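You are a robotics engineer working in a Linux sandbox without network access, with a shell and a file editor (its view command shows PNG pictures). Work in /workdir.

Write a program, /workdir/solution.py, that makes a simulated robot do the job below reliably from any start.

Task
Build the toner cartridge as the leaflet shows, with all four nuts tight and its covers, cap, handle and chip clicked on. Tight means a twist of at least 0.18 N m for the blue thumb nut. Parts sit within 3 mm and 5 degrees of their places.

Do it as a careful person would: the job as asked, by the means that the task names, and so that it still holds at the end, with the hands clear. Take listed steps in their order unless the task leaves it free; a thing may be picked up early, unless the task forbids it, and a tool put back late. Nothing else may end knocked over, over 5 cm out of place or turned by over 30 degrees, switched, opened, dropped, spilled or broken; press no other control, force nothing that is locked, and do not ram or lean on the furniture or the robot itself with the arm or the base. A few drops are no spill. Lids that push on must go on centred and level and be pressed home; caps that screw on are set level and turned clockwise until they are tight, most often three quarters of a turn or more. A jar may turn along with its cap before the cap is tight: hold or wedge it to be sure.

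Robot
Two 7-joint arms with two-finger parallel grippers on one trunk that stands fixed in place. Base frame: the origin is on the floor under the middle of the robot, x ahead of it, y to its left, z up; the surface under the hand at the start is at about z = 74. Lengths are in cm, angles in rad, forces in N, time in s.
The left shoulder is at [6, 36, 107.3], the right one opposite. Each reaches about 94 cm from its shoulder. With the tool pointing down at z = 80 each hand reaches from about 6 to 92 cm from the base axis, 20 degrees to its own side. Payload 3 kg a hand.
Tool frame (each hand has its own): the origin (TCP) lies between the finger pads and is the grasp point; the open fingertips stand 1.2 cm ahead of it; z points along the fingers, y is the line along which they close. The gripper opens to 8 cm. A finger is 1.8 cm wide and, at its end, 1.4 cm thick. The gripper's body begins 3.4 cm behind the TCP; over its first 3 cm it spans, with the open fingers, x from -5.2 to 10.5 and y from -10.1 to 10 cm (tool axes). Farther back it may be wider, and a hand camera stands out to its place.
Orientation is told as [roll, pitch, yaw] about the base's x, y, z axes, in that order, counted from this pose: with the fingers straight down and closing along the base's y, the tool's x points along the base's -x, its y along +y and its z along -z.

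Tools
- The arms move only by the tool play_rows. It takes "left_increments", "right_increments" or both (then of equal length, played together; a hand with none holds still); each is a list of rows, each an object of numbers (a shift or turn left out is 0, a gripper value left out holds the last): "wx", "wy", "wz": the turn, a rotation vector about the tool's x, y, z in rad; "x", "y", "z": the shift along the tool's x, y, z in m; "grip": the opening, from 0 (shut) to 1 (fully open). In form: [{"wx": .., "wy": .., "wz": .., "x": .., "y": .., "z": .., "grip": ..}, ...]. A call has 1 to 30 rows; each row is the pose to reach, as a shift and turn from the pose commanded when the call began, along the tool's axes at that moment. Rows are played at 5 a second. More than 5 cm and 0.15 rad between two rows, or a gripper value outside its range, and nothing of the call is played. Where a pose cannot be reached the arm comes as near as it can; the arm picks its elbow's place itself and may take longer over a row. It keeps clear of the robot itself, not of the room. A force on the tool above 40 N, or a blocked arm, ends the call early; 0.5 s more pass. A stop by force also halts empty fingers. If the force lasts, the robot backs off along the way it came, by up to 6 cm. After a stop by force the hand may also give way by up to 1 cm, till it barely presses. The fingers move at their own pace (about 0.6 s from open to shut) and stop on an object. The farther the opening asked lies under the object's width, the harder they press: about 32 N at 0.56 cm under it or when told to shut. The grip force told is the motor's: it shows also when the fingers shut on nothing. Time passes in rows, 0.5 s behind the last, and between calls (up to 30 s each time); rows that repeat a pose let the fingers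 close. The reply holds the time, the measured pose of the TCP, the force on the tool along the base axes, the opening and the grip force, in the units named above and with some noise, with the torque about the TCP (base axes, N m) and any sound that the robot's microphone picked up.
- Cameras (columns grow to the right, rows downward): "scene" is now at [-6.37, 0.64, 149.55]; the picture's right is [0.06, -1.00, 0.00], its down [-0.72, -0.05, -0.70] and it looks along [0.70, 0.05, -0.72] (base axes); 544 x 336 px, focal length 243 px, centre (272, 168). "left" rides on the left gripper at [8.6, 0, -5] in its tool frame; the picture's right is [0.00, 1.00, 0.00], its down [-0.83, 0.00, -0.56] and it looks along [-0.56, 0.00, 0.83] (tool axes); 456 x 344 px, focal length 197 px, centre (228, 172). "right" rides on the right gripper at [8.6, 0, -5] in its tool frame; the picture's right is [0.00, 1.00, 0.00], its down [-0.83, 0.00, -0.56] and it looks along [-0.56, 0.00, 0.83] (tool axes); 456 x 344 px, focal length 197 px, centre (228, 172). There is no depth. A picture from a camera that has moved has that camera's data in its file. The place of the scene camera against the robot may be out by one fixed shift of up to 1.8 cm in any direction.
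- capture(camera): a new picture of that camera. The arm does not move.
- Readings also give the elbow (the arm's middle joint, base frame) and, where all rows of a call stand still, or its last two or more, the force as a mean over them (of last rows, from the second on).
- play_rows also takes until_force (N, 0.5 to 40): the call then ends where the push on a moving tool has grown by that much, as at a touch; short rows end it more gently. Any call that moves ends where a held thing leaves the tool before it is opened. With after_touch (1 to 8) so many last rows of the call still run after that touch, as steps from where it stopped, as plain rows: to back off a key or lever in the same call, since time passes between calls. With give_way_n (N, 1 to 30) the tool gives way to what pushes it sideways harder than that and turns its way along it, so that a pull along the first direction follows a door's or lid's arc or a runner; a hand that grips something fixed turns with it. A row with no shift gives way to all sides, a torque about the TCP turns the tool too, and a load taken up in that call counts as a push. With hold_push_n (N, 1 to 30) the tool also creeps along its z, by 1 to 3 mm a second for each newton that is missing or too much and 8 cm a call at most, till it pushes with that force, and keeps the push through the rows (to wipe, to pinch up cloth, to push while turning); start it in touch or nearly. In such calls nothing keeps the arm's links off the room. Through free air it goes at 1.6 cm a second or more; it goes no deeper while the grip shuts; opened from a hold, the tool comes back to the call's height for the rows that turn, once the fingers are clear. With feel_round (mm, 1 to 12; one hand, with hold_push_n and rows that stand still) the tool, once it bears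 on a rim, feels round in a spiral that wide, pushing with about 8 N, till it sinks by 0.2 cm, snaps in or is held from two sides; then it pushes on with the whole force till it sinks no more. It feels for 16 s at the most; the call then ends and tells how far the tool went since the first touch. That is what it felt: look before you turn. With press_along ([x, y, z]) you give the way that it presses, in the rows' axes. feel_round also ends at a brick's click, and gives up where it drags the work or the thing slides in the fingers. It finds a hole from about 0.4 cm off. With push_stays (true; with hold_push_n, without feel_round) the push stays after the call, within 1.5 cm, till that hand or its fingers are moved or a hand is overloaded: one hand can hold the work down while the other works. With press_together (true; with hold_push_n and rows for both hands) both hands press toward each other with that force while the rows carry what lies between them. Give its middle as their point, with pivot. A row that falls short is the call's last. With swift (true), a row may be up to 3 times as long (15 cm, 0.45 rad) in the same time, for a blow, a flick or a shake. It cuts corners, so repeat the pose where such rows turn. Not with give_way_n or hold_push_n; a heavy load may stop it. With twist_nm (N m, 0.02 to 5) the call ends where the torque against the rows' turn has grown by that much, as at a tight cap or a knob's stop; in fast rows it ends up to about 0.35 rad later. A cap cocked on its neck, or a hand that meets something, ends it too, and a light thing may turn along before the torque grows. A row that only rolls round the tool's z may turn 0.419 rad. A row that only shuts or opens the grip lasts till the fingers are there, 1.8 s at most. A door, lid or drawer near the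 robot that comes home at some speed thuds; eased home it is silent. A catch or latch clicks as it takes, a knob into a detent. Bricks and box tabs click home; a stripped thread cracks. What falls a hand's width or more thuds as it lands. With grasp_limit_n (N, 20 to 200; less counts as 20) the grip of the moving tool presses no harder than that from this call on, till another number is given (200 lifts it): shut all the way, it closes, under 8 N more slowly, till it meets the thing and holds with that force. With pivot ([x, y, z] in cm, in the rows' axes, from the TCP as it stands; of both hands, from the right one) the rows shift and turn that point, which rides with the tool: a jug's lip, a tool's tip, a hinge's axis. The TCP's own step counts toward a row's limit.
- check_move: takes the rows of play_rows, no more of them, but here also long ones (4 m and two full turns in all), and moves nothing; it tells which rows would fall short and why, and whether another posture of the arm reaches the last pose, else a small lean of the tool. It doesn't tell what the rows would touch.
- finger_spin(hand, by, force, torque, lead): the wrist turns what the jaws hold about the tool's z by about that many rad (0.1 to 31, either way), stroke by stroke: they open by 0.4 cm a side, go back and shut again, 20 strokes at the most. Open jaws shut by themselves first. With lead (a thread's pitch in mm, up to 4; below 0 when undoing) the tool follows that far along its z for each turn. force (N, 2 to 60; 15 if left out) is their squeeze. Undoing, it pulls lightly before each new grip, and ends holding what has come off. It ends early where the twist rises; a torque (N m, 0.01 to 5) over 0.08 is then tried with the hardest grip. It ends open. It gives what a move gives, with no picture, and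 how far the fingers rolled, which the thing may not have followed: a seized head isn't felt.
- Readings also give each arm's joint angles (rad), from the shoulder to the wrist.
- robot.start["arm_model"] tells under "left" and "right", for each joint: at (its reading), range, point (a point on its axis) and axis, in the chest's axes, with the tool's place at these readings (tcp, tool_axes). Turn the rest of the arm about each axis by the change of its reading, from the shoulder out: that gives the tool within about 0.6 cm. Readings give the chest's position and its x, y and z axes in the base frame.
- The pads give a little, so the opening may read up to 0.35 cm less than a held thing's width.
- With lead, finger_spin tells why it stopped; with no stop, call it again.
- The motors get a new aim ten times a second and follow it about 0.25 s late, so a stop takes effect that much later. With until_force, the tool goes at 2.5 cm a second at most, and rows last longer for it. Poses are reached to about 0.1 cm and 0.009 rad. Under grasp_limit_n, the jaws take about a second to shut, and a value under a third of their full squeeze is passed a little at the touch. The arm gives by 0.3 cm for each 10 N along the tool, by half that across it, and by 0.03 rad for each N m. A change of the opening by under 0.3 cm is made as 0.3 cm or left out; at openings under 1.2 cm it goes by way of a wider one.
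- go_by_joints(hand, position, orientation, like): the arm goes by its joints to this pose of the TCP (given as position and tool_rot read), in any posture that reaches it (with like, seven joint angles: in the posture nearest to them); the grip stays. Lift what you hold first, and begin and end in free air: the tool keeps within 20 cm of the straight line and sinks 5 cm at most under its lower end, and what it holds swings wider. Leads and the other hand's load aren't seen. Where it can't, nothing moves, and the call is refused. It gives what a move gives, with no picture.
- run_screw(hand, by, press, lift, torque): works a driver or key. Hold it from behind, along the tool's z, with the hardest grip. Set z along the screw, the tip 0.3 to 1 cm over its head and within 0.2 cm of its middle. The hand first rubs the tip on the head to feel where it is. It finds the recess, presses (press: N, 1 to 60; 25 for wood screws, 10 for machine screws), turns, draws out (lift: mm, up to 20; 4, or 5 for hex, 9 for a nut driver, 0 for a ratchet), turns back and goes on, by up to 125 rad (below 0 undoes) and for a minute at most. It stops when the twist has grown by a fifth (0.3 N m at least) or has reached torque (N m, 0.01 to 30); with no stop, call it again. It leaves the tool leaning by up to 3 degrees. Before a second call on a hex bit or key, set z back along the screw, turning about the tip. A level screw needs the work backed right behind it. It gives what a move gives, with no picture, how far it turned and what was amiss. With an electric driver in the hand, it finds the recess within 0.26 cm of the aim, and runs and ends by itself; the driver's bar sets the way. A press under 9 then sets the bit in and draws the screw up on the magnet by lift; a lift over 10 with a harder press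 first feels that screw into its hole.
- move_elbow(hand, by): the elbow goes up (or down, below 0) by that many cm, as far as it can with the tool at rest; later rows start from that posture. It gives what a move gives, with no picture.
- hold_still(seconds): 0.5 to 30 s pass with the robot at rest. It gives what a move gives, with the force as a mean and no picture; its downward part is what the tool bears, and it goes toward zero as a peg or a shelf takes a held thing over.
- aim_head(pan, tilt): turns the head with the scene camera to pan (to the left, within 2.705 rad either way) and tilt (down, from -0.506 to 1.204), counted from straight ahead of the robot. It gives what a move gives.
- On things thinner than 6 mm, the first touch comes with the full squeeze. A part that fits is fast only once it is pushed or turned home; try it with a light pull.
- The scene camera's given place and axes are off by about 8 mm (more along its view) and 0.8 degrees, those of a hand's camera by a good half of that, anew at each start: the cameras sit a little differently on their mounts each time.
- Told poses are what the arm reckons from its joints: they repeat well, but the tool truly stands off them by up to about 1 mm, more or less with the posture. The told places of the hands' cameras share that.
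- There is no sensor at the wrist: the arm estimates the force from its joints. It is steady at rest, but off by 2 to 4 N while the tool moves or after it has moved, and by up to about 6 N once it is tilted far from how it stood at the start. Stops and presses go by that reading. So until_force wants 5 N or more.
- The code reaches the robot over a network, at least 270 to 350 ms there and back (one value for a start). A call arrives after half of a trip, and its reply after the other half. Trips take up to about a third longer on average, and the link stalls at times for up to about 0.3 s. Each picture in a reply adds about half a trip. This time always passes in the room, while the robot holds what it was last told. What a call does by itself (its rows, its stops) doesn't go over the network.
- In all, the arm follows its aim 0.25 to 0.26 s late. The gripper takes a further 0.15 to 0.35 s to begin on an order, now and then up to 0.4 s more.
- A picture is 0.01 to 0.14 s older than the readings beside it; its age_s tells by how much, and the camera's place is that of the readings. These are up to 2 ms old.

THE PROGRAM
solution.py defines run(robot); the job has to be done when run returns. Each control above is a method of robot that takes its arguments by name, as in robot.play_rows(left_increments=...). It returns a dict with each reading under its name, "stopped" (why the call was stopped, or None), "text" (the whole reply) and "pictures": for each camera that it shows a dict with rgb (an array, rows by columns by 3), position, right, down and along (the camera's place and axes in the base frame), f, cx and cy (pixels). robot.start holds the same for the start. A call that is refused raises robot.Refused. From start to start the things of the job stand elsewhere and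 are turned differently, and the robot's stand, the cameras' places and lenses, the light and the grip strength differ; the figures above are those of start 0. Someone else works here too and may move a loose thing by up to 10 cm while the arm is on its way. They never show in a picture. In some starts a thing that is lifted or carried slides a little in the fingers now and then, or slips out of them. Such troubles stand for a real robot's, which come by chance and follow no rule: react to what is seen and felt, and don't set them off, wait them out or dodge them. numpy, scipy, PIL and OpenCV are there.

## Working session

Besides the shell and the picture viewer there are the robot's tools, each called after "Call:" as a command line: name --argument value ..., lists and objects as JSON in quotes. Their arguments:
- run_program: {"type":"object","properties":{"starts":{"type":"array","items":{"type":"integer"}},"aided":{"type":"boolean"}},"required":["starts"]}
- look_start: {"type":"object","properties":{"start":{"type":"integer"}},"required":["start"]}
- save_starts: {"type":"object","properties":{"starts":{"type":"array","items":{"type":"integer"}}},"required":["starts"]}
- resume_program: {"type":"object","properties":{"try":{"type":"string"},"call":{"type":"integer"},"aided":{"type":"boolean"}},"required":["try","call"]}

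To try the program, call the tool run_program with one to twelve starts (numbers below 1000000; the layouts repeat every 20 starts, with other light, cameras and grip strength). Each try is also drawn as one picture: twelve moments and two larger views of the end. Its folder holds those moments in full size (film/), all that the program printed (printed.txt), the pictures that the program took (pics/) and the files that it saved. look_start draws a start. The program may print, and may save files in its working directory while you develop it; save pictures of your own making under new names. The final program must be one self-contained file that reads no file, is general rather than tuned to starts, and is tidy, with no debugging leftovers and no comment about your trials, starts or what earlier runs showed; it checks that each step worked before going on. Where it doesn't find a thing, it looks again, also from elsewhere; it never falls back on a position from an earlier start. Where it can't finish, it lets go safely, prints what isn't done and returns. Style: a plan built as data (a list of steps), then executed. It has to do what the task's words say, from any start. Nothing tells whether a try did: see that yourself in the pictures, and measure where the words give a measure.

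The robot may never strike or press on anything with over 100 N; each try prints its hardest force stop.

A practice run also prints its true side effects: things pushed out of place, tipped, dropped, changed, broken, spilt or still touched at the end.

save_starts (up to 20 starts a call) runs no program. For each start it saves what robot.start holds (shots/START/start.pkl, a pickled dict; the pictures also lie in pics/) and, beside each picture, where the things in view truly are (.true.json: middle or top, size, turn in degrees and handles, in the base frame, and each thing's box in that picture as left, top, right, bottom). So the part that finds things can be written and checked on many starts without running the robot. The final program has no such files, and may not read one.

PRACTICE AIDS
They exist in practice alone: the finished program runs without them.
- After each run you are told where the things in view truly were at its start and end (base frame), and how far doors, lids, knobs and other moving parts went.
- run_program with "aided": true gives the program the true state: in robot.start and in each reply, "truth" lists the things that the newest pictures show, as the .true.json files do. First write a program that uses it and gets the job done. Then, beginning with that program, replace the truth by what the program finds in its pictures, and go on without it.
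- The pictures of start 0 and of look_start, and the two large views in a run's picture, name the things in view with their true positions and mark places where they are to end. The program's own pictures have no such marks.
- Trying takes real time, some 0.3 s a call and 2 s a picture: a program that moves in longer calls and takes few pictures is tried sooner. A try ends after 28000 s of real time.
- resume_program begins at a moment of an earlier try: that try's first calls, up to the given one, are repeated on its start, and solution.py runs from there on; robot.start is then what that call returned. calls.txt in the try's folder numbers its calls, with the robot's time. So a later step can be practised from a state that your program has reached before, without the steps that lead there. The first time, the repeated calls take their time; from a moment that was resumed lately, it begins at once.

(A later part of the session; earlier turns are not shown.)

```bash
cd /workdir && cat src/40_kinds.py src/20_shapes.py
```

```text
# ---------------------------------------------------------------- kinds of things, and how to hold them

DOWNWARD = pose(turn=np.diag([-1.0, 1.0, -1.0]))
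ABOUT_FACE = spin(Z * math.pi)
UPRIGHT, ON_SIDE, OTHER_SIDE, UPSIDE_DOWN, ON_END = X * 0, X * HALF, X * -HALF, X * math.pi, Y * HALF


def tool_at(at, yaw=0.0, pitch=0.0):
    """A tool that points down; pitch lifts its camera."""
    return flat(*at, yaw) @ spin(Y * pitch) @ DOWNWARD


@dataclass(eq=False)
class Grip:
    """The tool's pose in a part's frame, how wide the part is there, and how poor a hold it is."""
    frame: np.ndarray
    width: float
    cost: float

    @property
    def to_take(self):
        return min(self.width + 1.4, 8.0)

    @property
    def to_leave(self):
        return max(self.width + 0.6, 1.5)


def from_above(x, y, tips, yaws, width, cost=0.0):
    """Grips on an upright part, with the fingertips down to the given height."""
    return [Grip(tool_at((x, y, tips + TIP * math.cos(pitch) + 0.9 * abs(math.sin(pitch))), yaw, pitch), width,
                 cost + abs(pitch)) for yaw in yaws for pitch in np.arange(-4, 7) / 10]


def all_round(closing, width, across, heights, cost=0.0):
    """Grips from every side on a small part; the fingers close along its x or y on a face of the given extent."""
    spans = [[0], spaced(-across / 2, across / 2, 0.15)]
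    face = grid(spans[closing], spans[1 - closing], spaced(*heights, 0.15))
    yaws = np.array([0, math.pi]) + (HALF if closing == 0 else 0)
    offsets = pose(grid([-0.7, -0.4, 0, 0.4, 0.7], [0], [0, -0.25, -0.5, -0.75, -1.0]))
    frames = np.concatenate([tool_at(face.mean(0), yaw, pitch) @ offsets
                             for yaw in yaws for pitch in np.arange(-24, 24) * math.pi / 24])
    on_pad = np.einsum("gij,pj->gpi", inverse(frames)[:, [0, 2]], np.c_[face, np.ones(len(face))])
    cover = (np.abs(on_pad - [0, 0.25]) < 0.85).all(2).mean(1)
    cover = cover / cover.max() - 0.3 * np.abs(on_pad[..., 0].mean(1))
    return [Grip(frame, width, cost + 1 - share) for frame, share in zip(frames, cover) if share > 0.2]


@dataclass(eq=False)
class Kind:
    """What is known of a kind of thing.

    level: how high above the table its lowest point is likely to be. rests: the turns in which it
    may lie. round_axis: an axis about which it may turn unseen. twin: whether it is the same when
    turned end for end. mistaken: a half turn after which it only looks much the same. dots: dark
    spots on its top that tell these two poses apart. sway: the tilt from which it still falls back
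    upright.
    """
    shape: Shape
    level: float
    grips: list = ()
    rests: tuple = (UPRIGHT,)
    round_axis: int = None
    twin: bool = True
    mistaken: np.ndarray = None
    dots: tuple = ()
    sway: float = 0.4

    @property
    def small(self):
        return self.shape.radius < 5

    def lying(self, rest):
        """Its pose in one of its rests, with its middle over the origin and its lowest point there."""
        turned = spin(rest) @ shift(*-self.shape.middle)
        return shift(z=-self.shape.lowest(turned)) @ turned

    def at_rest(self, frame):
        """The pose, tipped into the nearest of its rests."""
        up, ups = frame[2, :3], spin(np.array(self.rests))[:, 2, :3]
        if self.round_axis is not None:
            along, parts = np.eye(3)[self.round_axis], ups[:, self.round_axis]
            ups = np.outer(parts, along) + np.outer(np.sqrt(1 - parts ** 2), unit(up * (1 - along)))
        middle = shift(*self.shape.middle)
        return frame @ middle @ turn_between(ups[(ups @ up).argmax()], up) @ inverse(middle)

    def is_resting(self, frame):
        return bool(alike(frame, self.at_rest(frame), 1, 0.003))

    def play(self, shifts, turns):
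        play = np.r_[np.ones(3) * shifts, np.ones(3) * turns]
        if self.round_axis is not None:
            play[3 + self.round_axis] = 1e-4
        return play

    def same_as(self, frame):
        """The poses that can't be told from this one."""
        if self.round_axis == 2:
            level = math.atan2(frame[2, 1], frame[2, 0]) + HALF
            return frame @ spin(np.outer(level + np.arange(24) * math.pi / 12, Z))
        frames = np.array([frame, frame @ ABOUT_FACE] if self.twin else [frame])
        if self.round_axis == 0:
            rolls = np.arange(-3, 4) / 10
            return np.concatenate([f @ spin(np.outer(rolls - math.atan2(f[2, 1], f[2, 2]), X)) for f in frames])
        return frames

    def off(self, frame, goal):
        """How far a thing is from a goal, and by what angle it is turned from it."""
        error = inverse(goal) @ frame
        distance = np.linalg.norm(apply(error, self.shape.middle) - self.shape.middle)
        if self.round_axis is None:
            return distance, apart(self.same_as(error), np.eye(4))[1].min()
        along = error[self.round_axis, self.round_axis]
        return distance, math.acos(min(abs(along) if self.round_axis == 0 else along, 1))

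    def travel(self, frame, goal):
        """About how far the ends of a thing move between two poses."""
        distance, angle = self.off(frame, goal)
        return distance + angle * self.shape.radius


def spare_grips(xs, tips, width):
    """Grips across a long part, for when the usual ones can't be had."""
    return [grip for x in xs for grip in from_above(x, 0, tips, [0], width, 1.5 + 0.1 * abs(x) + 0.5 * (x > 0))]


def lying_grips(z, width, half):
    """Grips on the top and the foot of a small part that lies on its side, to move it to a freer place."""
    return [Grip(shift(z=z) @ spin(-rest) @ grip.frame, width, grip.cost + 1)
            for rest in (ON_SIDE, OTHER_SIDE) for grip in from_above(0, 0, 0.15 - half, (0, math.pi), width)]


def roller_kind(paint, radius, core=None):
    """The auger is held by its flights and seen by its core."""
    grips = from_above(-4.4, 0, -0.45, [0], 2 * radius) + spare_grips((-9, -7, -2, 0, 4, 8), -0.45, 2 * radius)
    return Kind(roller_shape(paint, core or radius), NOTCH - (core or radius), grips, round_axis=0)


LENGTHWISE, CROSSWISE = (-HALF, HALF), (0, math.pi)
KINDS = {
    "mat": Kind(mat_shape(), 0.03),
    "rack": Kind(rack_shape(), 0.03),
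    "tray": Kind(tray_shape(), 0.03),
    "housing": Kind(housing_shape(), 0.0, from_above(-7.55, 0, 2.2, LENGTHWISE, 0.57),
                    twin=False, mistaken=ABOUT_FACE),
    "auger": roller_kind("white", 1.05, 0.455),
    "supply": roller_kind("yellow", 0.8),
    "developer": roller_kind("black", 1.0),
    "charge": roller_kind("grey", 0.65),
    "drum": roller_kind("teal", 1.2),
    "bar": Kind(bar_shape(), RAIL, from_above(3.2, 0, 0.15, [0], 1.4) + from_above(0.8, 0, 0.15, CROSSWISE, 1.4, 0.4)
                + spare_grips((-5.5, 5.2), 0.15, 1.4),
                twin=False, mistaken=ABOUT_FACE, dots=tuple((x, 0, 0.79) for x in BAR_HOLES)),
    "lid": Kind(lid_shape(), RAIL, from_above(0, 0, 0.92, LENGTHWISE, 6.4), twin=False, mistaken=ABOUT_FACE),
    "metering": Kind(metering_shape(), RAIL, from_above(0, 0, 0.24, CROSSWISE, 1.4)
                     + spare_grips((-9.5, -3.5, 3.5, 9.5), 0.24, 1.4), twin=False, mistaken=ABOUT_FACE),
    "guard": Kind(guard_shape(), RAIL,
                  from_above(0, -0.05, 0.45, LENGTHWISE, 5.94) + from_above(0, -0.05, 0.45, CROSSWISE, 0.5, 0.3),
                  twin=False, mistaken=ABOUT_FACE, dots=((-9, 2.09, 0.26), (9, 2.09, 0.26))),
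    "nut": Kind(nut_shape(), 0.4, all_round(0, 2.6, 0.9, (0.5, 1.5)) + lying_grips(0.75, 1.5, 1.3),
                (UPRIGHT, X * 0.69, ON_SIDE, UPSIDE_DOWN), round_axis=2),
    "cap": Kind(cap_shape(), 0.4, all_round(0, 2.58, 0.9, (0, 1.42)) + lying_grips(0.71, 1.42, 1.29),
                (UPRIGHT, X * 0.35, ON_SIDE, UPSIDE_DOWN), round_axis=2),
    "chip": Kind(chip_shape(), 0.4,
                 all_round(0, 2.58, 1.12, (0, 1.48)) + all_round(1, 1.12, 2.58, (0, 1.48))
                 + lying_grips(0.74, 1.48, 0.56), (UPRIGHT, ON_SIDE, OTHER_SIDE, UPSIDE_DOWN, ON_END),
                 mistaken=spin(UPSIDE_DOWN), dots=((0, 0, 1.48),)),
    "handle": Kind(handle_shape(), 0.4,
                   from_above(0, 0, 1.3, CROSSWISE, 1.48) + all_round(0, 7.16, 1.56, (0.6, 2.75))
                   + lying_grips(2.4, 0.7, 0.78), (UPRIGHT, ON_SIDE, OTHER_SIDE, UPSIDE_DOWN), sway=0.2),
}


# ---------------------------------------------------------------- the things

TABLE, TABLE_EDGE, PLATE, RAIL, NOTCH, TIP = 74.0, 46.0, 0.58, 1.5, 2.6, 1.22
WALL, END_WALL = 3.6, 3.8
STUD_X, PIN_X, HOPPER_X, BAR_HOLES = -2.34, 7.05, -5.27, (-2.65, 6.74)
SLOTS = {"auger": (-5.245, 1.6), "supply": (-0.437, 1.67), "developer": (1.463, 2.06),
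         "drum": (3.815, 1.9), "charge": (5.765, 2.46)}


def housing_shape():
    """x points to the rear, y to the left; the origin is under the middle of the box."""
    shape = Shape().box((-7.84, 7.84), (-14, 14), (0.06, 0.3), edges=None).loop((-7.84, 7.84), (-14, 14), 0.06)
    for xs in ((-7.84, -7.27), (-3.23, -1.49), (6.88, 7.84)):
        shape.box(xs, (-12.6, 12.6), (0, WALL - 0.03), edges="top")
    cuts = [-7.84] + [x + side for x, _ in SLOTS.values() for side in (-0.345, 0.345)] + [7.84]
    for side in (-1, 1):
        ys = (side * 12.6, side * 14)
        for front, rear in zip(cuts[::2], cuts[1::2]):
            shape.box((front, rear), ys, (0, END_WALL - 0.2), edges=None)
            shape.box((front + 0.185 * (front > -7), rear - 0.185 * (rear < 7)), ys, (3.5, END_WALL), edges="top")
        for x in cuts:
            shape.line((x, ys[1], 0 if abs(x) > 7 else 2.4), (x, ys[1], END_WALL - 0.2))
        for x, bottom in SLOTS.values():
            shape.box((x - 0.345, x + 0.345), ys, (0, bottom), edges=None)
        shape.box((2.3, 2.9), (side * 12.15, side * 12.6), (0, WALL), edges=None)
        for x, y, top, radius in ((STUD_X, 6.2, 5.45, 0.3), (STUD_X, 13.3, 5.9, 0.3),
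                                  (PIN_X, 13.3, 4.65, 0.25), (7.3, 9, 4.0, 0.25)):
            shape.rod((x, side * y, 0), 2, (WALL, top), radius, (), False, "white" if top > 5 else None)
    shape.box((-9.43, -7.84), (7.85, 11.2), (0.06, 1.53)).box((-8.9, -8.56), (8.84, 10.22), (1.53, 2.3), edges=None)
    return shape.label(-7.84, (-8.8, 0.3), (0.75, 3.1), "white")


def roller_shape(paint, radius):
    """A roller along x with an axle at each end. All but the thin auger have collars."""
    length, collar = (11.88, 12.53) if radius > 0.5 else (11.35, 12.42)
    shape = Shape(paint).rod((0, 0, 0), 0, (-length, length), radius, (0, 1) if radius > 0.5 else ())
    for side in (-1, 1):
        shape.rod((0, 0, 0), 0, (side * length, side * collar), min(radius, 0.5), rims=(1,), paint="white")
        shape.rod((0, 0, 0), 0, (side * collar, side * 13.88), 0.3, rims=(1,), paint="white")
    return shape


def bar_shape():
    shape = Shape("white", 0.3).box((-7.55, 7.55), (-0.7, 0.7), (0, 0.79))
    for z in (0, 0.79):
        shape.ring((BAR_HOLES[0], 0, z), 2, 0.335).ring((BAR_HOLES[1], 0, z), 2, 0.29)
    return shape


def lid_shape():
    shape = Shape("black", 0.4).box((-12.42, 12.42), (-2.57, 2.27), (0.4, 0.8), edges="top")
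    shape.box((-12, 12), (-1.9, 1.9), (0, 0.4), edges=None).label((-11.42, -5.4), (-1.6, 1.43), 0.82, "white")
    for side in (-1, 1):
        shape.box((side * 2.8, side * 3.2), (-0.5, 0.5), (0.8, 1.6))
    return shape.rod((8.8, 0, 0), 2, (0.8, 1.63), 0.9, rims=(1,)).ring((8.8, 0, 1.63), 2, 0.63)


def metering_shape():
    shape = Shape("white", 0.4).box((-12.28, 12.28), (-0.7, 0.7), (0, 0.58))
    shape.box((-11.8, 11.8), (0.7, 2.71), (0, 0.16), edges="top", paint="brown")
    return shape.ring((-6.2, 0, 0.58), 2, 0.335).ring((6.2, 0, 0.58), 2, 0.335)


def guard_shape():
    shape = Shape("orange", 0.4).box((-12.2, 12.2), (-2.64, 2.64), (0, 0.26), edges="top")
    shape.box((-2.97, 2.97), (-0.3, 0.2), (0.26, 1.95))
    return shape.ring((-9, 2.09, 0.26), 2, 0.29).ring((9, 2.09, 0.26), 2, 0.29)


def nut_shape():
    shape = Shape("blue", 0.2).rod((0, 0, 0), 2, (0.5, 1.5), 1.3).rod((0, 0, 0), 2, (0, 0.5), 0.7, rims=(0,))
    return shape.ring((0, 0, 1.5), 2, 0.31).ring((0, 0, 0), 2, 0.31)


def cap_shape():
    return Shape("red", 0.2).rod((0, 0, 0), 2, (0, 1.42), 1.29).ring((0, 0, 0), 2, 0.95)


def chip_shape():
    shape = Shape("cream", 0.2).box((-1.29, 1.29), (-0.56, 0.56), (0, 1.48))
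    shape.label((-1.12, 1.12), (-0.43, 0.43), 1.48, "circuit").loop((-0.72, 0.72), (-0.19, 0.19), 0)
    return shape.label((-0.95, -0.48), (-0.28, 0.28), 1.48, "yellow").label((0.48, 0.95), (-0.28, 0.28), 1.48, "yellow")


def handle_shape():
    shape = Shape("green", 0.3).box((-3.55, 3.55), (-0.74, 0.74), (2.05, 2.75))
    for side in (-1, 1):
        shape.box((side * 2.4, side * 3.58), (-0.78, 0.78), (0, 2.05))
    return shape


def mat_shape():
    return Shape("slate", 0.7).box((-5.47, 5.47), (-14, 14), (0.03, PLATE))


def tray_shape():
    """Its short rails carry the bearing bars."""
    shape = Shape("slate", 0.8).box((-15.97, 15.97), (-13.46, 13.46), (0.03, PLATE))
    for x in (-7, 7):
        shape.box((x - 0.38, x + 0.38), (-12.95, 12.95), (PLATE, RAIL), edges="top")
    for x in (-12.5, -3.5, 3.5, 12.5):
        shape.box((x - 0.38, x + 0.38), (-12.35, -9.2), (PLATE, RAIL), edges="top")
    return shape


def rack_shape():
    shape = Shape("slate", 0.8).box((-15.96, 15.96), (-13.42, 13.42), (0.03, PLATE))
    for x in (-13.2, 13.2):
        shape.box((x - 0.4, x + 0.4), (-12.8, 12.8), (PLATE, 2.9), edges="top")
    return shape


def leaflet_shape():
    """A board wider than the leaflet, to keep clear of."""
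    return Shape("white", 2.0).box((0, 0.6), (-32, 32), (0, 30), edges=None)


def pads_shape(opening):
    """The edges of the finger pads that show clearly in their own hand's camera, in the tool frame.

    They all run the same way round their pad.
    """
    shape = Shape(step=0.1)
    for side in (-1, 1):
        outer = side * (opening / 2 + 0.932)
        for ends in ([(0.87, outer, -0.2), (0.87, outer, 0.88)],
                     [(0.87, outer - side * 0.08, 1.01), (0.87, outer - side * 0.68, 1.01)],
                     [(-0.63, outer - side * 0.88, -0.61), (-0.63, outer - side * 0.28, -0.61)]):
            shape.line(*ends[::side])
    return shape


@functools.lru_cache(maxsize=None)
def hand_shape(opening, whole=True):
    """A hand with its camera and wrist, or only what that camera sees of it, in the tool frame."""
    shape = Shape("black", 1.0).box((-2.1, 2.1), (-10.3, 10.3), (-5.5, -3.3))
    for side in (-1, 1):
        inner = side * opening / 2
        shape.box((-0.9, 0.9), (inner, inner + side * 1.4), (-0.6, TIP), edges=None)
        shape.box((-1.0, 1.0), (inner + side * 0.8, inner + side * 2.0), (-1.4, -0.6), edges=None)
        shape.box((-1.1, 1.1), (inner + side * 0.8, inner + side * 2.6), (-3.6, -1.4), edges=None)
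    if whole:
        shape.box((-2.1, 2.1), (-10.3, 10.3), (-10.5, -5.5)).box((-5.35, 0), (-1.8, 1.8), (-8.5, -4.45))
        shape.box((2, 11.15), (-1.5, 1.5), (-8.5, -4.75)).rod((0, 0, 0), 2, (-26, -10.5), 5.2, rims=())
    return shape
```

```bash
cd /workdir; cat dbg.py; cat resume.py; cat dry.py; cat lg.sh only.sh build.py; ls runs | tr '\n' ' '
```

```text
# ---- debugging tail (development only)
import pickle as _pk, time as _time, base64 as _b64, traceback as _tb
_STATE = None
_ONLY = None
_LIMIT = 1900
_NM=dict(housing='housing',auger='auger',supply='supply',developer='developer',charge='charge',drum='imaging',bar='bearing',lid='lid',metering='metering',guard='guard',nut='nut',cap='cap',chip='chip',handle='handle')
class _Spy:
    def __init__(s,r):
        s._r,s.start,s.Refused=r,dict(r.start),r.Refused;s.n=0;s.truth=r.start.get('truth') or [];s.clock=r.start.get('clock',0);s.events=[];s.joints=[];s.f=open('log.txt','w');s.depth=0;s.t0=_time.time()
    def log(s,*a):
        print(f'[{s.n} {s.clock:.0f}]'+' '*s.depth,*a,file=s.f,flush=True)
    def __getattr__(s,name):
        f=getattr(s._r,name)
        def g(**k):
            try: r=f(**k)
            except s.Refused as e: s.log('REFUSED',name,e);s.n+=1;raise
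            s.n+=1;s.clock=r.get('clock',s.clock)
            if r.get('truth'): s.truth=r['truth']
            if name!='capture':
                h=k.get('hand') or ('left' if 'left_increments' in k else 'right');o={q:v for q,v in k.items() if 'incr' not in q}
                F=np.array(r[h+'_ft_force']);odd=[q for q in r if 'out of reach' in q]
                s.joints.append((s.n,h,r[h+'_joint angles'],r[h+'_position'],r[h+'_tool_rot']))
                if odd: s.log('  q',r[h+'_joint angles'])
                if 'feel_round' in k or name=='finger_spin':
                    s.log('  TEXT',{q:v for q,v in r.items() if q not in('text','pictures','truth') and not q.startswith(('left_','right_','chest','head pan'))});print(r['text'],file=open(f'text{s.n}.txt','w'))
                if r['stopped'] or r.get('heard') or odd or o or np.abs(F).max()>7 or s.verbose:
                    s.log('  .',h[0],o,'at',_r(r[h+'_position']),'F',_r(F,1),'M',_r(r[h+'_moment']),'op',r[h+'_opening'],r[h+'_finger_force'],r['stopped'] or '',r.get('heard') or '',[(q,r[q]) for q in odd] or '')
            return r
        return g
    verbose=False
def _r(v,n=2): return np.round(np.asarray(v,float),n).tolist()
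def _err(b):
    c=[np.array(q['centre']) for q in _R.truth if _NM.get(b.name,'#') in q['name']]
    m=apply(b.frame,KINDS[b.name].shape.middle) if b.name in KINDS else b.centre
    return _r(min((m-x for x in c),key=np.linalg.norm)) if c else ''
def _seats(): return [s.arguments[0] for s in PLAN if s.skill.__name__=='mount']
def _snap(w):
    return dict(standing=[(b.name,b.frame) for b in w.standing.values()],loose=[(b.name,b.frame) for b in w.loose],
        clicked=[_seats().index(s) for s in w.clicked],mounted=[(_seats().index(s),h) for s,h in w.mounted.items()],
        arms=[dict(mount=a.mount,cast=a.cast,aim=a.aim,pressing=a.pressing,in_hand=a.in_hand,tool=a.tool,opening=a.opening,held=w.bodies.index(a.held) if a.held else None) for a in w.arms])
def _restore(w,d):
    mk=lambda n,f:Body(leaflet_shape() if n=='leaflet' else KINDS[n].shape,f,name=n)
    w.standing={n:mk(n,f) for n,f in d['standing']};w.loose=[mk(n,f) for n,f in d['loose']]
    w.mounted={_seats()[i]:h for i,h in d['mounted']}
    w.clicked={_seats()[i] for i in d.get('clicked',())}
    if w.mounted: w.assemble()
    for a,q in zip(w.arms,d['arms']):
        a.mount,a.cast,a.aim,a.pressing,a.in_hand=q['mount'],q['cast'],q['aim'],q['pressing'],q['in_hand']
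        a.held=None if q['held'] is None else w.bodies[q['held']]
def _pics(ps): return [dict(call=p.call,name=p.name,camera=p.camera,cast=p.cast,hands=p.hinfo) for p in ps]
def _wrap(owner,name,after=None,before=None):
    f=owner[name] if isinstance(owner,dict) else getattr(owner,name)
    def g(*a,**k):
        b=before(*a,**k) if before else None;_R.depth+=1;t=_time.process_time()
        try: x=f(*a,**k)
        except Trouble as e: _R.depth-=1;_R.log(name,'TROUBLE',e);raise
        _R.depth-=1
        m=after(x,b,*a,**k) if after else x
        if m is not None: _R.log(name,m,f'cpu{_time.process_time()-t:.1f}' if _time.process_time()-t>1.5 else '')
        return x
    if isinstance(owner,dict): owner[name]=g
    else: setattr(owner,name,g)
def _ev(kind,w,ps,b):
    e=dict(i=len(_R.events),kind=kind,n=_R.n,snap=_snap(w),pics=_pics(ps),body=w.bodies.index(b) if b in w.bodies else None,name=b.name,before=b.frame,truth=_R.truth);_R.events.append(e);return e
def _moved(x,e,b):
    e['after']=b.frame;d=twist(inverse(e['before'])@b.frame)
    return f"#{e['i']} {b.name} {x} {b.match:.2f}/{b.rating:.2f} d{_r(d[:3])}{_r(d[3:],3)} at{_r(b.centre)} slant{slant(b.frame):.2f} err{_err(b)}"
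def _look(x,b,w,arm):
    x.call=_R.n;x.name=arm.name;x.hinfo=[(arm.opening,arm.tool),(w.partner(arm).opening,w.partner(arm).tool)]
def _mv(m): return m and f"{m.arm.name} seat={m.seated is not None} c{m.cost:.2f} w{m.grip.width} lean{[round(float(math.pi-slant(m.tool(i))),2) for i in range(len(m.frames))]} tool{_r(m.tool()[:3,3])} to{_r(m.frames[-1][:3,3])}"
def _rel(w,arm,seat):
    p=arm.held
    return p and _r(twist(inverse(w.housing.frame@seat.frame)@p.frame)[:3])
def _patch():
    G=globals()
    _wrap(World,'look',_look)
    _wrap(World,'refind',lambda x,e,w,ps,b:_moved(x,e,b),lambda w,ps,b:_ev('refind',w,ps,b))
    _wrap(World,'check_hold',lambda x,e,w,p,a,**k:_moved('',e,a.held),lambda w,p,a,**k:_ev('hold',w,[p],a.held))
    def hl(x,e,w,ps,a,sl,doubt):
        k,b,gain=x;d=twist(inverse(k.frame)@b.frame);k.name=b.name=a.held.name
        if len(ps)>1: e=_ev('hold2',w,ps,a.held);e['after']=b.frame
        if len(ps)>1 or b.merit>k.merit+.08: return f"{'#%d'%e['i'] if e else ''} n{len(ps)} gain {gain:.2f} kept {k.merit:.2f}{_err(k)} best {b.merit:.2f}{_err(b)} d{_r(d[:3])}{_r(d[3:])}"
    _wrap(World,'holds',hl)
    _wrap(World,'track',lambda x,e,w,p,b:_moved(x,e,b),lambda w,p,b:_ev('track',w,[p],b))
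    _wrap(World,'oversee',lambda *a:'')
    _wrap(World,'search',lambda x,e,w,b:f'{b.name} {b.merit:.2f} {_r(b.centre)} err{_err(b)}')
    _wrap(World,'travel');_wrap(Arm,'go')
    _wrap(G,'route',lambda x,b,*a:_mv(x) or 'None');_wrap(G,'stance',lambda x,b,*a,**k:_mv(x) or 'None')
    _wrap(G,'take',lambda x,b,w,p,m:f"op {m.arm.reading('opening')} f {m.arm.reading('finger_force')}")
    _wrap(G,'put_on',lambda x,b,w,arm,seat,*a:f'{x} rel{_rel(w,arm,seat)}')
    def loud(*a,**k): _R.verbose=True
    def quiet(x,*a,**k): _R.verbose=False;return x
    for n in ('push',): _wrap(G,n,quiet,loud)
    for n in ('make_room','set_down','press_home','screw_down','height_on_stud','hold_down','ease_in'): _wrap(G,n,lambda x,*a,**k:str(x))
    _wrap(G,'examine',lambda x,b,w,arm,p,t:f'{x} '+str(min((_r(misfit(w,p,s)) for s in _seats() if s.name==p.name),default='')))
def run(robot):
    global _R
    _R=_Spy(robot);first,last=0,99
    _R.start.setdefault('arm_model',{h:{'point':[[6,y,0]]} for h,y in(('left',36),('right',-36))})
    _R.start.setdefault('pictures',{})
    for h in('left','right'): _R.start['pictures'].setdefault(h,dict(right=X,down=Y,along=Z,position=X))
    world=World(_R);_patch()
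    if '_extra' in globals(): _extra(world)
    if _STATE and _R.clock>0:
        d=_pk.loads(_b64.b64decode(_STATE));_restore(world,d['snap']);first,last=d['first'],d['last'];_R.n=d['call'];_R.log('resumed')
        for t in d.get('skip',()): pass
    states={}
    def wrapped(i,step):
        def skill(w,*a):
            if _ONLY and i>1 and i not in _ONLY(w.housing.frame[0,3],w.housing.frame[1,3]): return
            if _R.clock>_LIMIT: raise Over
            _R.log(f'===== {i} {step.title} (wall {_time.time()-_R.t0:.0f} cpu {_time.process_time():.0f})');states.setdefault(i,dict(call=_R.n,snap=_snap(w)));_pk.dump(states,open('states.pkl','wb'))
            try: step.skill(w,*a)
            except (Trouble,robot.Refused) as e: _R.log('STOP',e);raise
            finally: _pk.dump(_R.events,open('events.pkl','wb'));_pk.dump(_R.joints,open('joints.pkl','wb'))
            if i==0: _R.log('; '.join(f'{b.name} {b.merit:.2f} {_err(b)}' for b in w.bodies),'leaflet',_r(w.standing['leaflet'].frame[:3,3]))
        return step._replace(skill=skill)
    import builtins
    globals()['print']=lambda *a,**k: builtins.print(*a,**k) if k or not str(a[0]).startswith('Done') else None
    try: left=carry_out(world,[wrapped(i,s) for i,s in enumerate(PLAN)][first:last+1],2);print('END',_R.clock,[s.title for s in left[:2]])
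    except Over: print('OVER TIME')
    except Exception: print(_tb.format_exc()[-900:]);_R.log(_tb.format_exc())
    states[99]=dict(call=_R.n,snap=_snap(world));_pk.dump(states,open('states.pkl','wb'))
    recover(world)
    for arm in world.arms:
        with contextlib.suppress(Trouble): world.park(arm)
    _R.f.close()
# python3 resume.py runs/NNN_startS first [last [event]] -> builds solution.py to go on from that step (or event)
import sys,pickle,base64,os
d=pickle.load(open(sys.argv[1]+'/states.pkl','rb'))[int(sys.argv[2])]
if len(sys.argv)>4:
    e=pickle.load(open(sys.argv[1]+'/events.pkl','rb'))[int(sys.argv[4])];d=dict(call=e['n'],snap=e['snap'])
d['first']=int(sys.argv[2]);d['last']=int(sys.argv[3]) if len(sys.argv)>3 else 99
open('/workdir/v/dbg_r.py','w').write(open('/workdir/dbg.py').read().replace('_STATE = None','_STATE = '+repr(base64.b64encode(pickle.dumps(d)))))
os.system('python3 /workdir/build.py /workdir/v/dbg_r.py');print('call',d['call'])
# kinematic dry run on surveyed worlds
from dev import *
import dev, traceback
class Fake:
    class Refused(Exception): pass
    def __init__(s,n):
        s.start=load(f'shots/{n%20}/start.pkl');s.t=0;s.calls=0;s.looks=0;s.width=None
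        s.st={k:v for k,v in s.start.items() if k.startswith(('left_','right_'))}
    def play_rows(s,**k):
        h='left' if 'left_increments' in k else 'right';rows=k[h+'_increments'];T=toolpose(s.st,h);assert 1<=len(rows)<=30
        prev=np.zeros(6)
        for r in rows:
            v=np.array([r.get(q,0) for q in('x','y','z','wx','wy','wz')])
            d,a=apart(untwist(prev),untwist(v));roll=np.abs((v-prev)[3:5]).max()<1e-9
            if d>.05 or a>(.419 if roll else .15): raise s.Refused(f'row {d} {a}')
            s.t+=max(.2,d*100/2.5) if 'until_force' in k else .2;prev=v
            if 'grip' in r: s.st[h+'_opening']=r['grip']*8 if r['grip']>0 else (s.width or 0.1)-.1
        T=T@untwist(prev*np.repeat((100,1),3));s.st[h+'_position']=T[:3,3];s.st[h+'_tool_rot']=Rotation.from_matrix(T[:3,:3]@np.diag([-1.,1,-1])).as_euler('xyz')
        s.t+=.85;s.calls+=1
        return dict(s.st,stopped=None)
    def finger_spin(s,**k): s.t+=8;s.st[k['hand']+'_opening']=3.3;return dict(s.st,stopped='torque asked for',text='')
def dry(n,verbose=False):
    r=Fake(n);w=World(r)
    for name,f in load(f'v/world{n}.pkl'):
        b=Body(leaflet_shape() if name=='leaflet' else KINDS[name].shape,f,name=name)
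        if name in STANDING+('leaflet',): w.standing[name]=b
        else: w.loose.append(b)
    def look(arm): r.looks+=1;r.t+=.6
    w.look=look;w.refind=lambda p,b:True;w.check_hold=lambda p,a,**k:None;w.track=lambda p,b:True
    G=dev.__dict__;T,L,S,R=G0['take'],G0['let_go'],G0['screw_down'],G0['route'];note=[]
    def take(w,p,m):
        r.width=m.grip.width;T(w,p,m);t=m.tool();e=m.tool(len(m.frames)-1)
        note.append(f"{m.arm.name[0]}{'>' if m.seated is not None else '~'} c{m.cost:.2f} w{m.grip.width} lean{math.pi-slant(t):.2f}/{math.pi-slant(e):.2f}")
    def let_go(a):
        p=a.held;L(a);r.width=None
        if KINDS[p.name].small and a.move.seated is None:
            k=KINDS[p.name];c=p.centre
            if slant(p.frame)<.4: p.frame=flat(c[0],c[1],TABLE+PLATE,heading(p.frame))
    def sd(*a):
        r.width=2.6;x=S(*a);r.width=None;note.append(a[1].name[0]+(' held' if w.partner(a[1]).pressing else ' NOHOLD'));return x
    def hos(w,a,s): w.mounted[s]=0;w.assemble();return 0
    def route(*a):
        t=time.process_time();x=R(*a);cpu[0]+=time.process_time()-t;return x
    cpu=[0]
    G.update(take=take,let_go=let_go,screw_down=sd,push=lambda a:True,height_on_stud=hos,route=route)
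    t00=time.process_time()
    for _,title,sk,a in PLAN[1:]:
        t=r.t;note.clear();c=time.process_time()
        try: sk(w,*a)
        except Trouble as e: print(n,title,'FAILED',e,note);continue
        if verbose or len(note)>1 or 'NOHOLD' in str(note): print(n,f'{title}: {r.t-t:.0f}s cpu {time.process_time()-c:.1f}',note)
    print(n,'total',round(r.t),'calls',r.calls,'looks',r.looks,'cpu',round(time.process_time()-t00),'route',round(cpu[0]))
G0=dict(dev.__dict__)
if __name__=='__main__':
    for i,n in enumerate(sys.argv[1:]): dry(int(n),i==0)
#!/bin/bash
# lg.sh run(18_26) from-step to-step [grep -v pattern]
d=$(ls -d /workdir/runs/$(printf %03d ${1%%_*})_start${1##*_}* | head -1)
awk -v a=$2 -v b=$3 '/=====/{s=$4+0} s>=a && s<=b' $d/log.txt | grep -Ev "${4:-zzzz}" | sed -E "s/\{'twist_nm': 0.45\}/TW/; s/\{'until_force': ([0-9]+)\}/UF\1/; s/ \{\} / /; s/^\[([0-9]+) ([0-9]+)\] */\1|\2 /" | sed -E 's/stopped in row ([0-9]+) \((left|right) hand\): /STOP r\1 /; s/the force on the tool changed by as much.*tool got/force/; s/the torque grew.*/torque/; s/, /,/g; s/-0\.0([],])/0\1/g; s/([[,])0\.0([],])/\10\2/g; s/([[,-])0\./\1./g; s/check_hold/hold/; s/ slant0.00//; s/\[0,0,0\]//' | sed -E "s/'press_along': \[[^]]*\]//; s/'hold_push_n': /HP/; s/; the commanded pose is now the measured one//" | grep -v ' TEXT ' | cut -c1-${W:-190}
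#!/bin/bash
# only.sh "<expr of x,y -> steps>" [extra debug file]
cd /workdir; sed "s/^_ONLY = None/_ONLY = lambda x,y: $1/" dbg.py > v/dbg_o.py; python3 build.py v/dbg_o.py $2
import sys,glob,os
src=''.join(open(f).read() for f in sorted(glob.glob('/workdir/src/[0-9]*.py')))
for t in sys.argv[1:]: src+='\n\n'+open(t).read()
open('/workdir/solution.py','w').write(src);compile(src,'solution.py','exec');print(len(src.splitlines()),'lines')
002_start1 003_start0 004_start0 005_start0 005_start1 005_start2 005_start3 005_start4 005_start5 005_start6 005_start7 005_start8 005_start9 007_start203 008_start203 009_start203 010_start203 011_start203 012_start203 013_start203 014_start203 015_start203 016_start20 016_start21 016_start22 016_start24 016_start243 016_start25 016_start26 016_start27 016_start28 016_start29 017_start20 017_start22 017_start24 017_start243 018_start21 018_start24 018_start243 018_start26 019_start21 019_start243 019_start25 019_start27 019_start28 019_start29 020_start30 020_start31 020_start32 020_start33 020_start34 020_start35 020_start36 020_start37 020_start38 020_start39 021_start43 021_start46 021_start53 021_start57 022_start46 023_start46 024_start46 025_start46 026_start40 026_start41 026_start45 026_start51 027_start51 028_start48 028_start50 028_start52 028_start54 028_start58 028_start61 028_start71 028_start77 029_start50 030_start62 030_start64 030_start65 030_start66 030_start67 030_start73 030_start76 030_start79 031_start76 032_start60 032_start63 032_start69 032_start75 033_start51 033_start60 033_start66 033_start69 033_start72 033_start81 033_start91 033_start99 034_start1001 034_start1008 034_start1012 034_start1018 035_start1002 035_start1005 035_start1007 035_start1010 035_start1011 035_start1014 035_start1016 035_start1017 
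```

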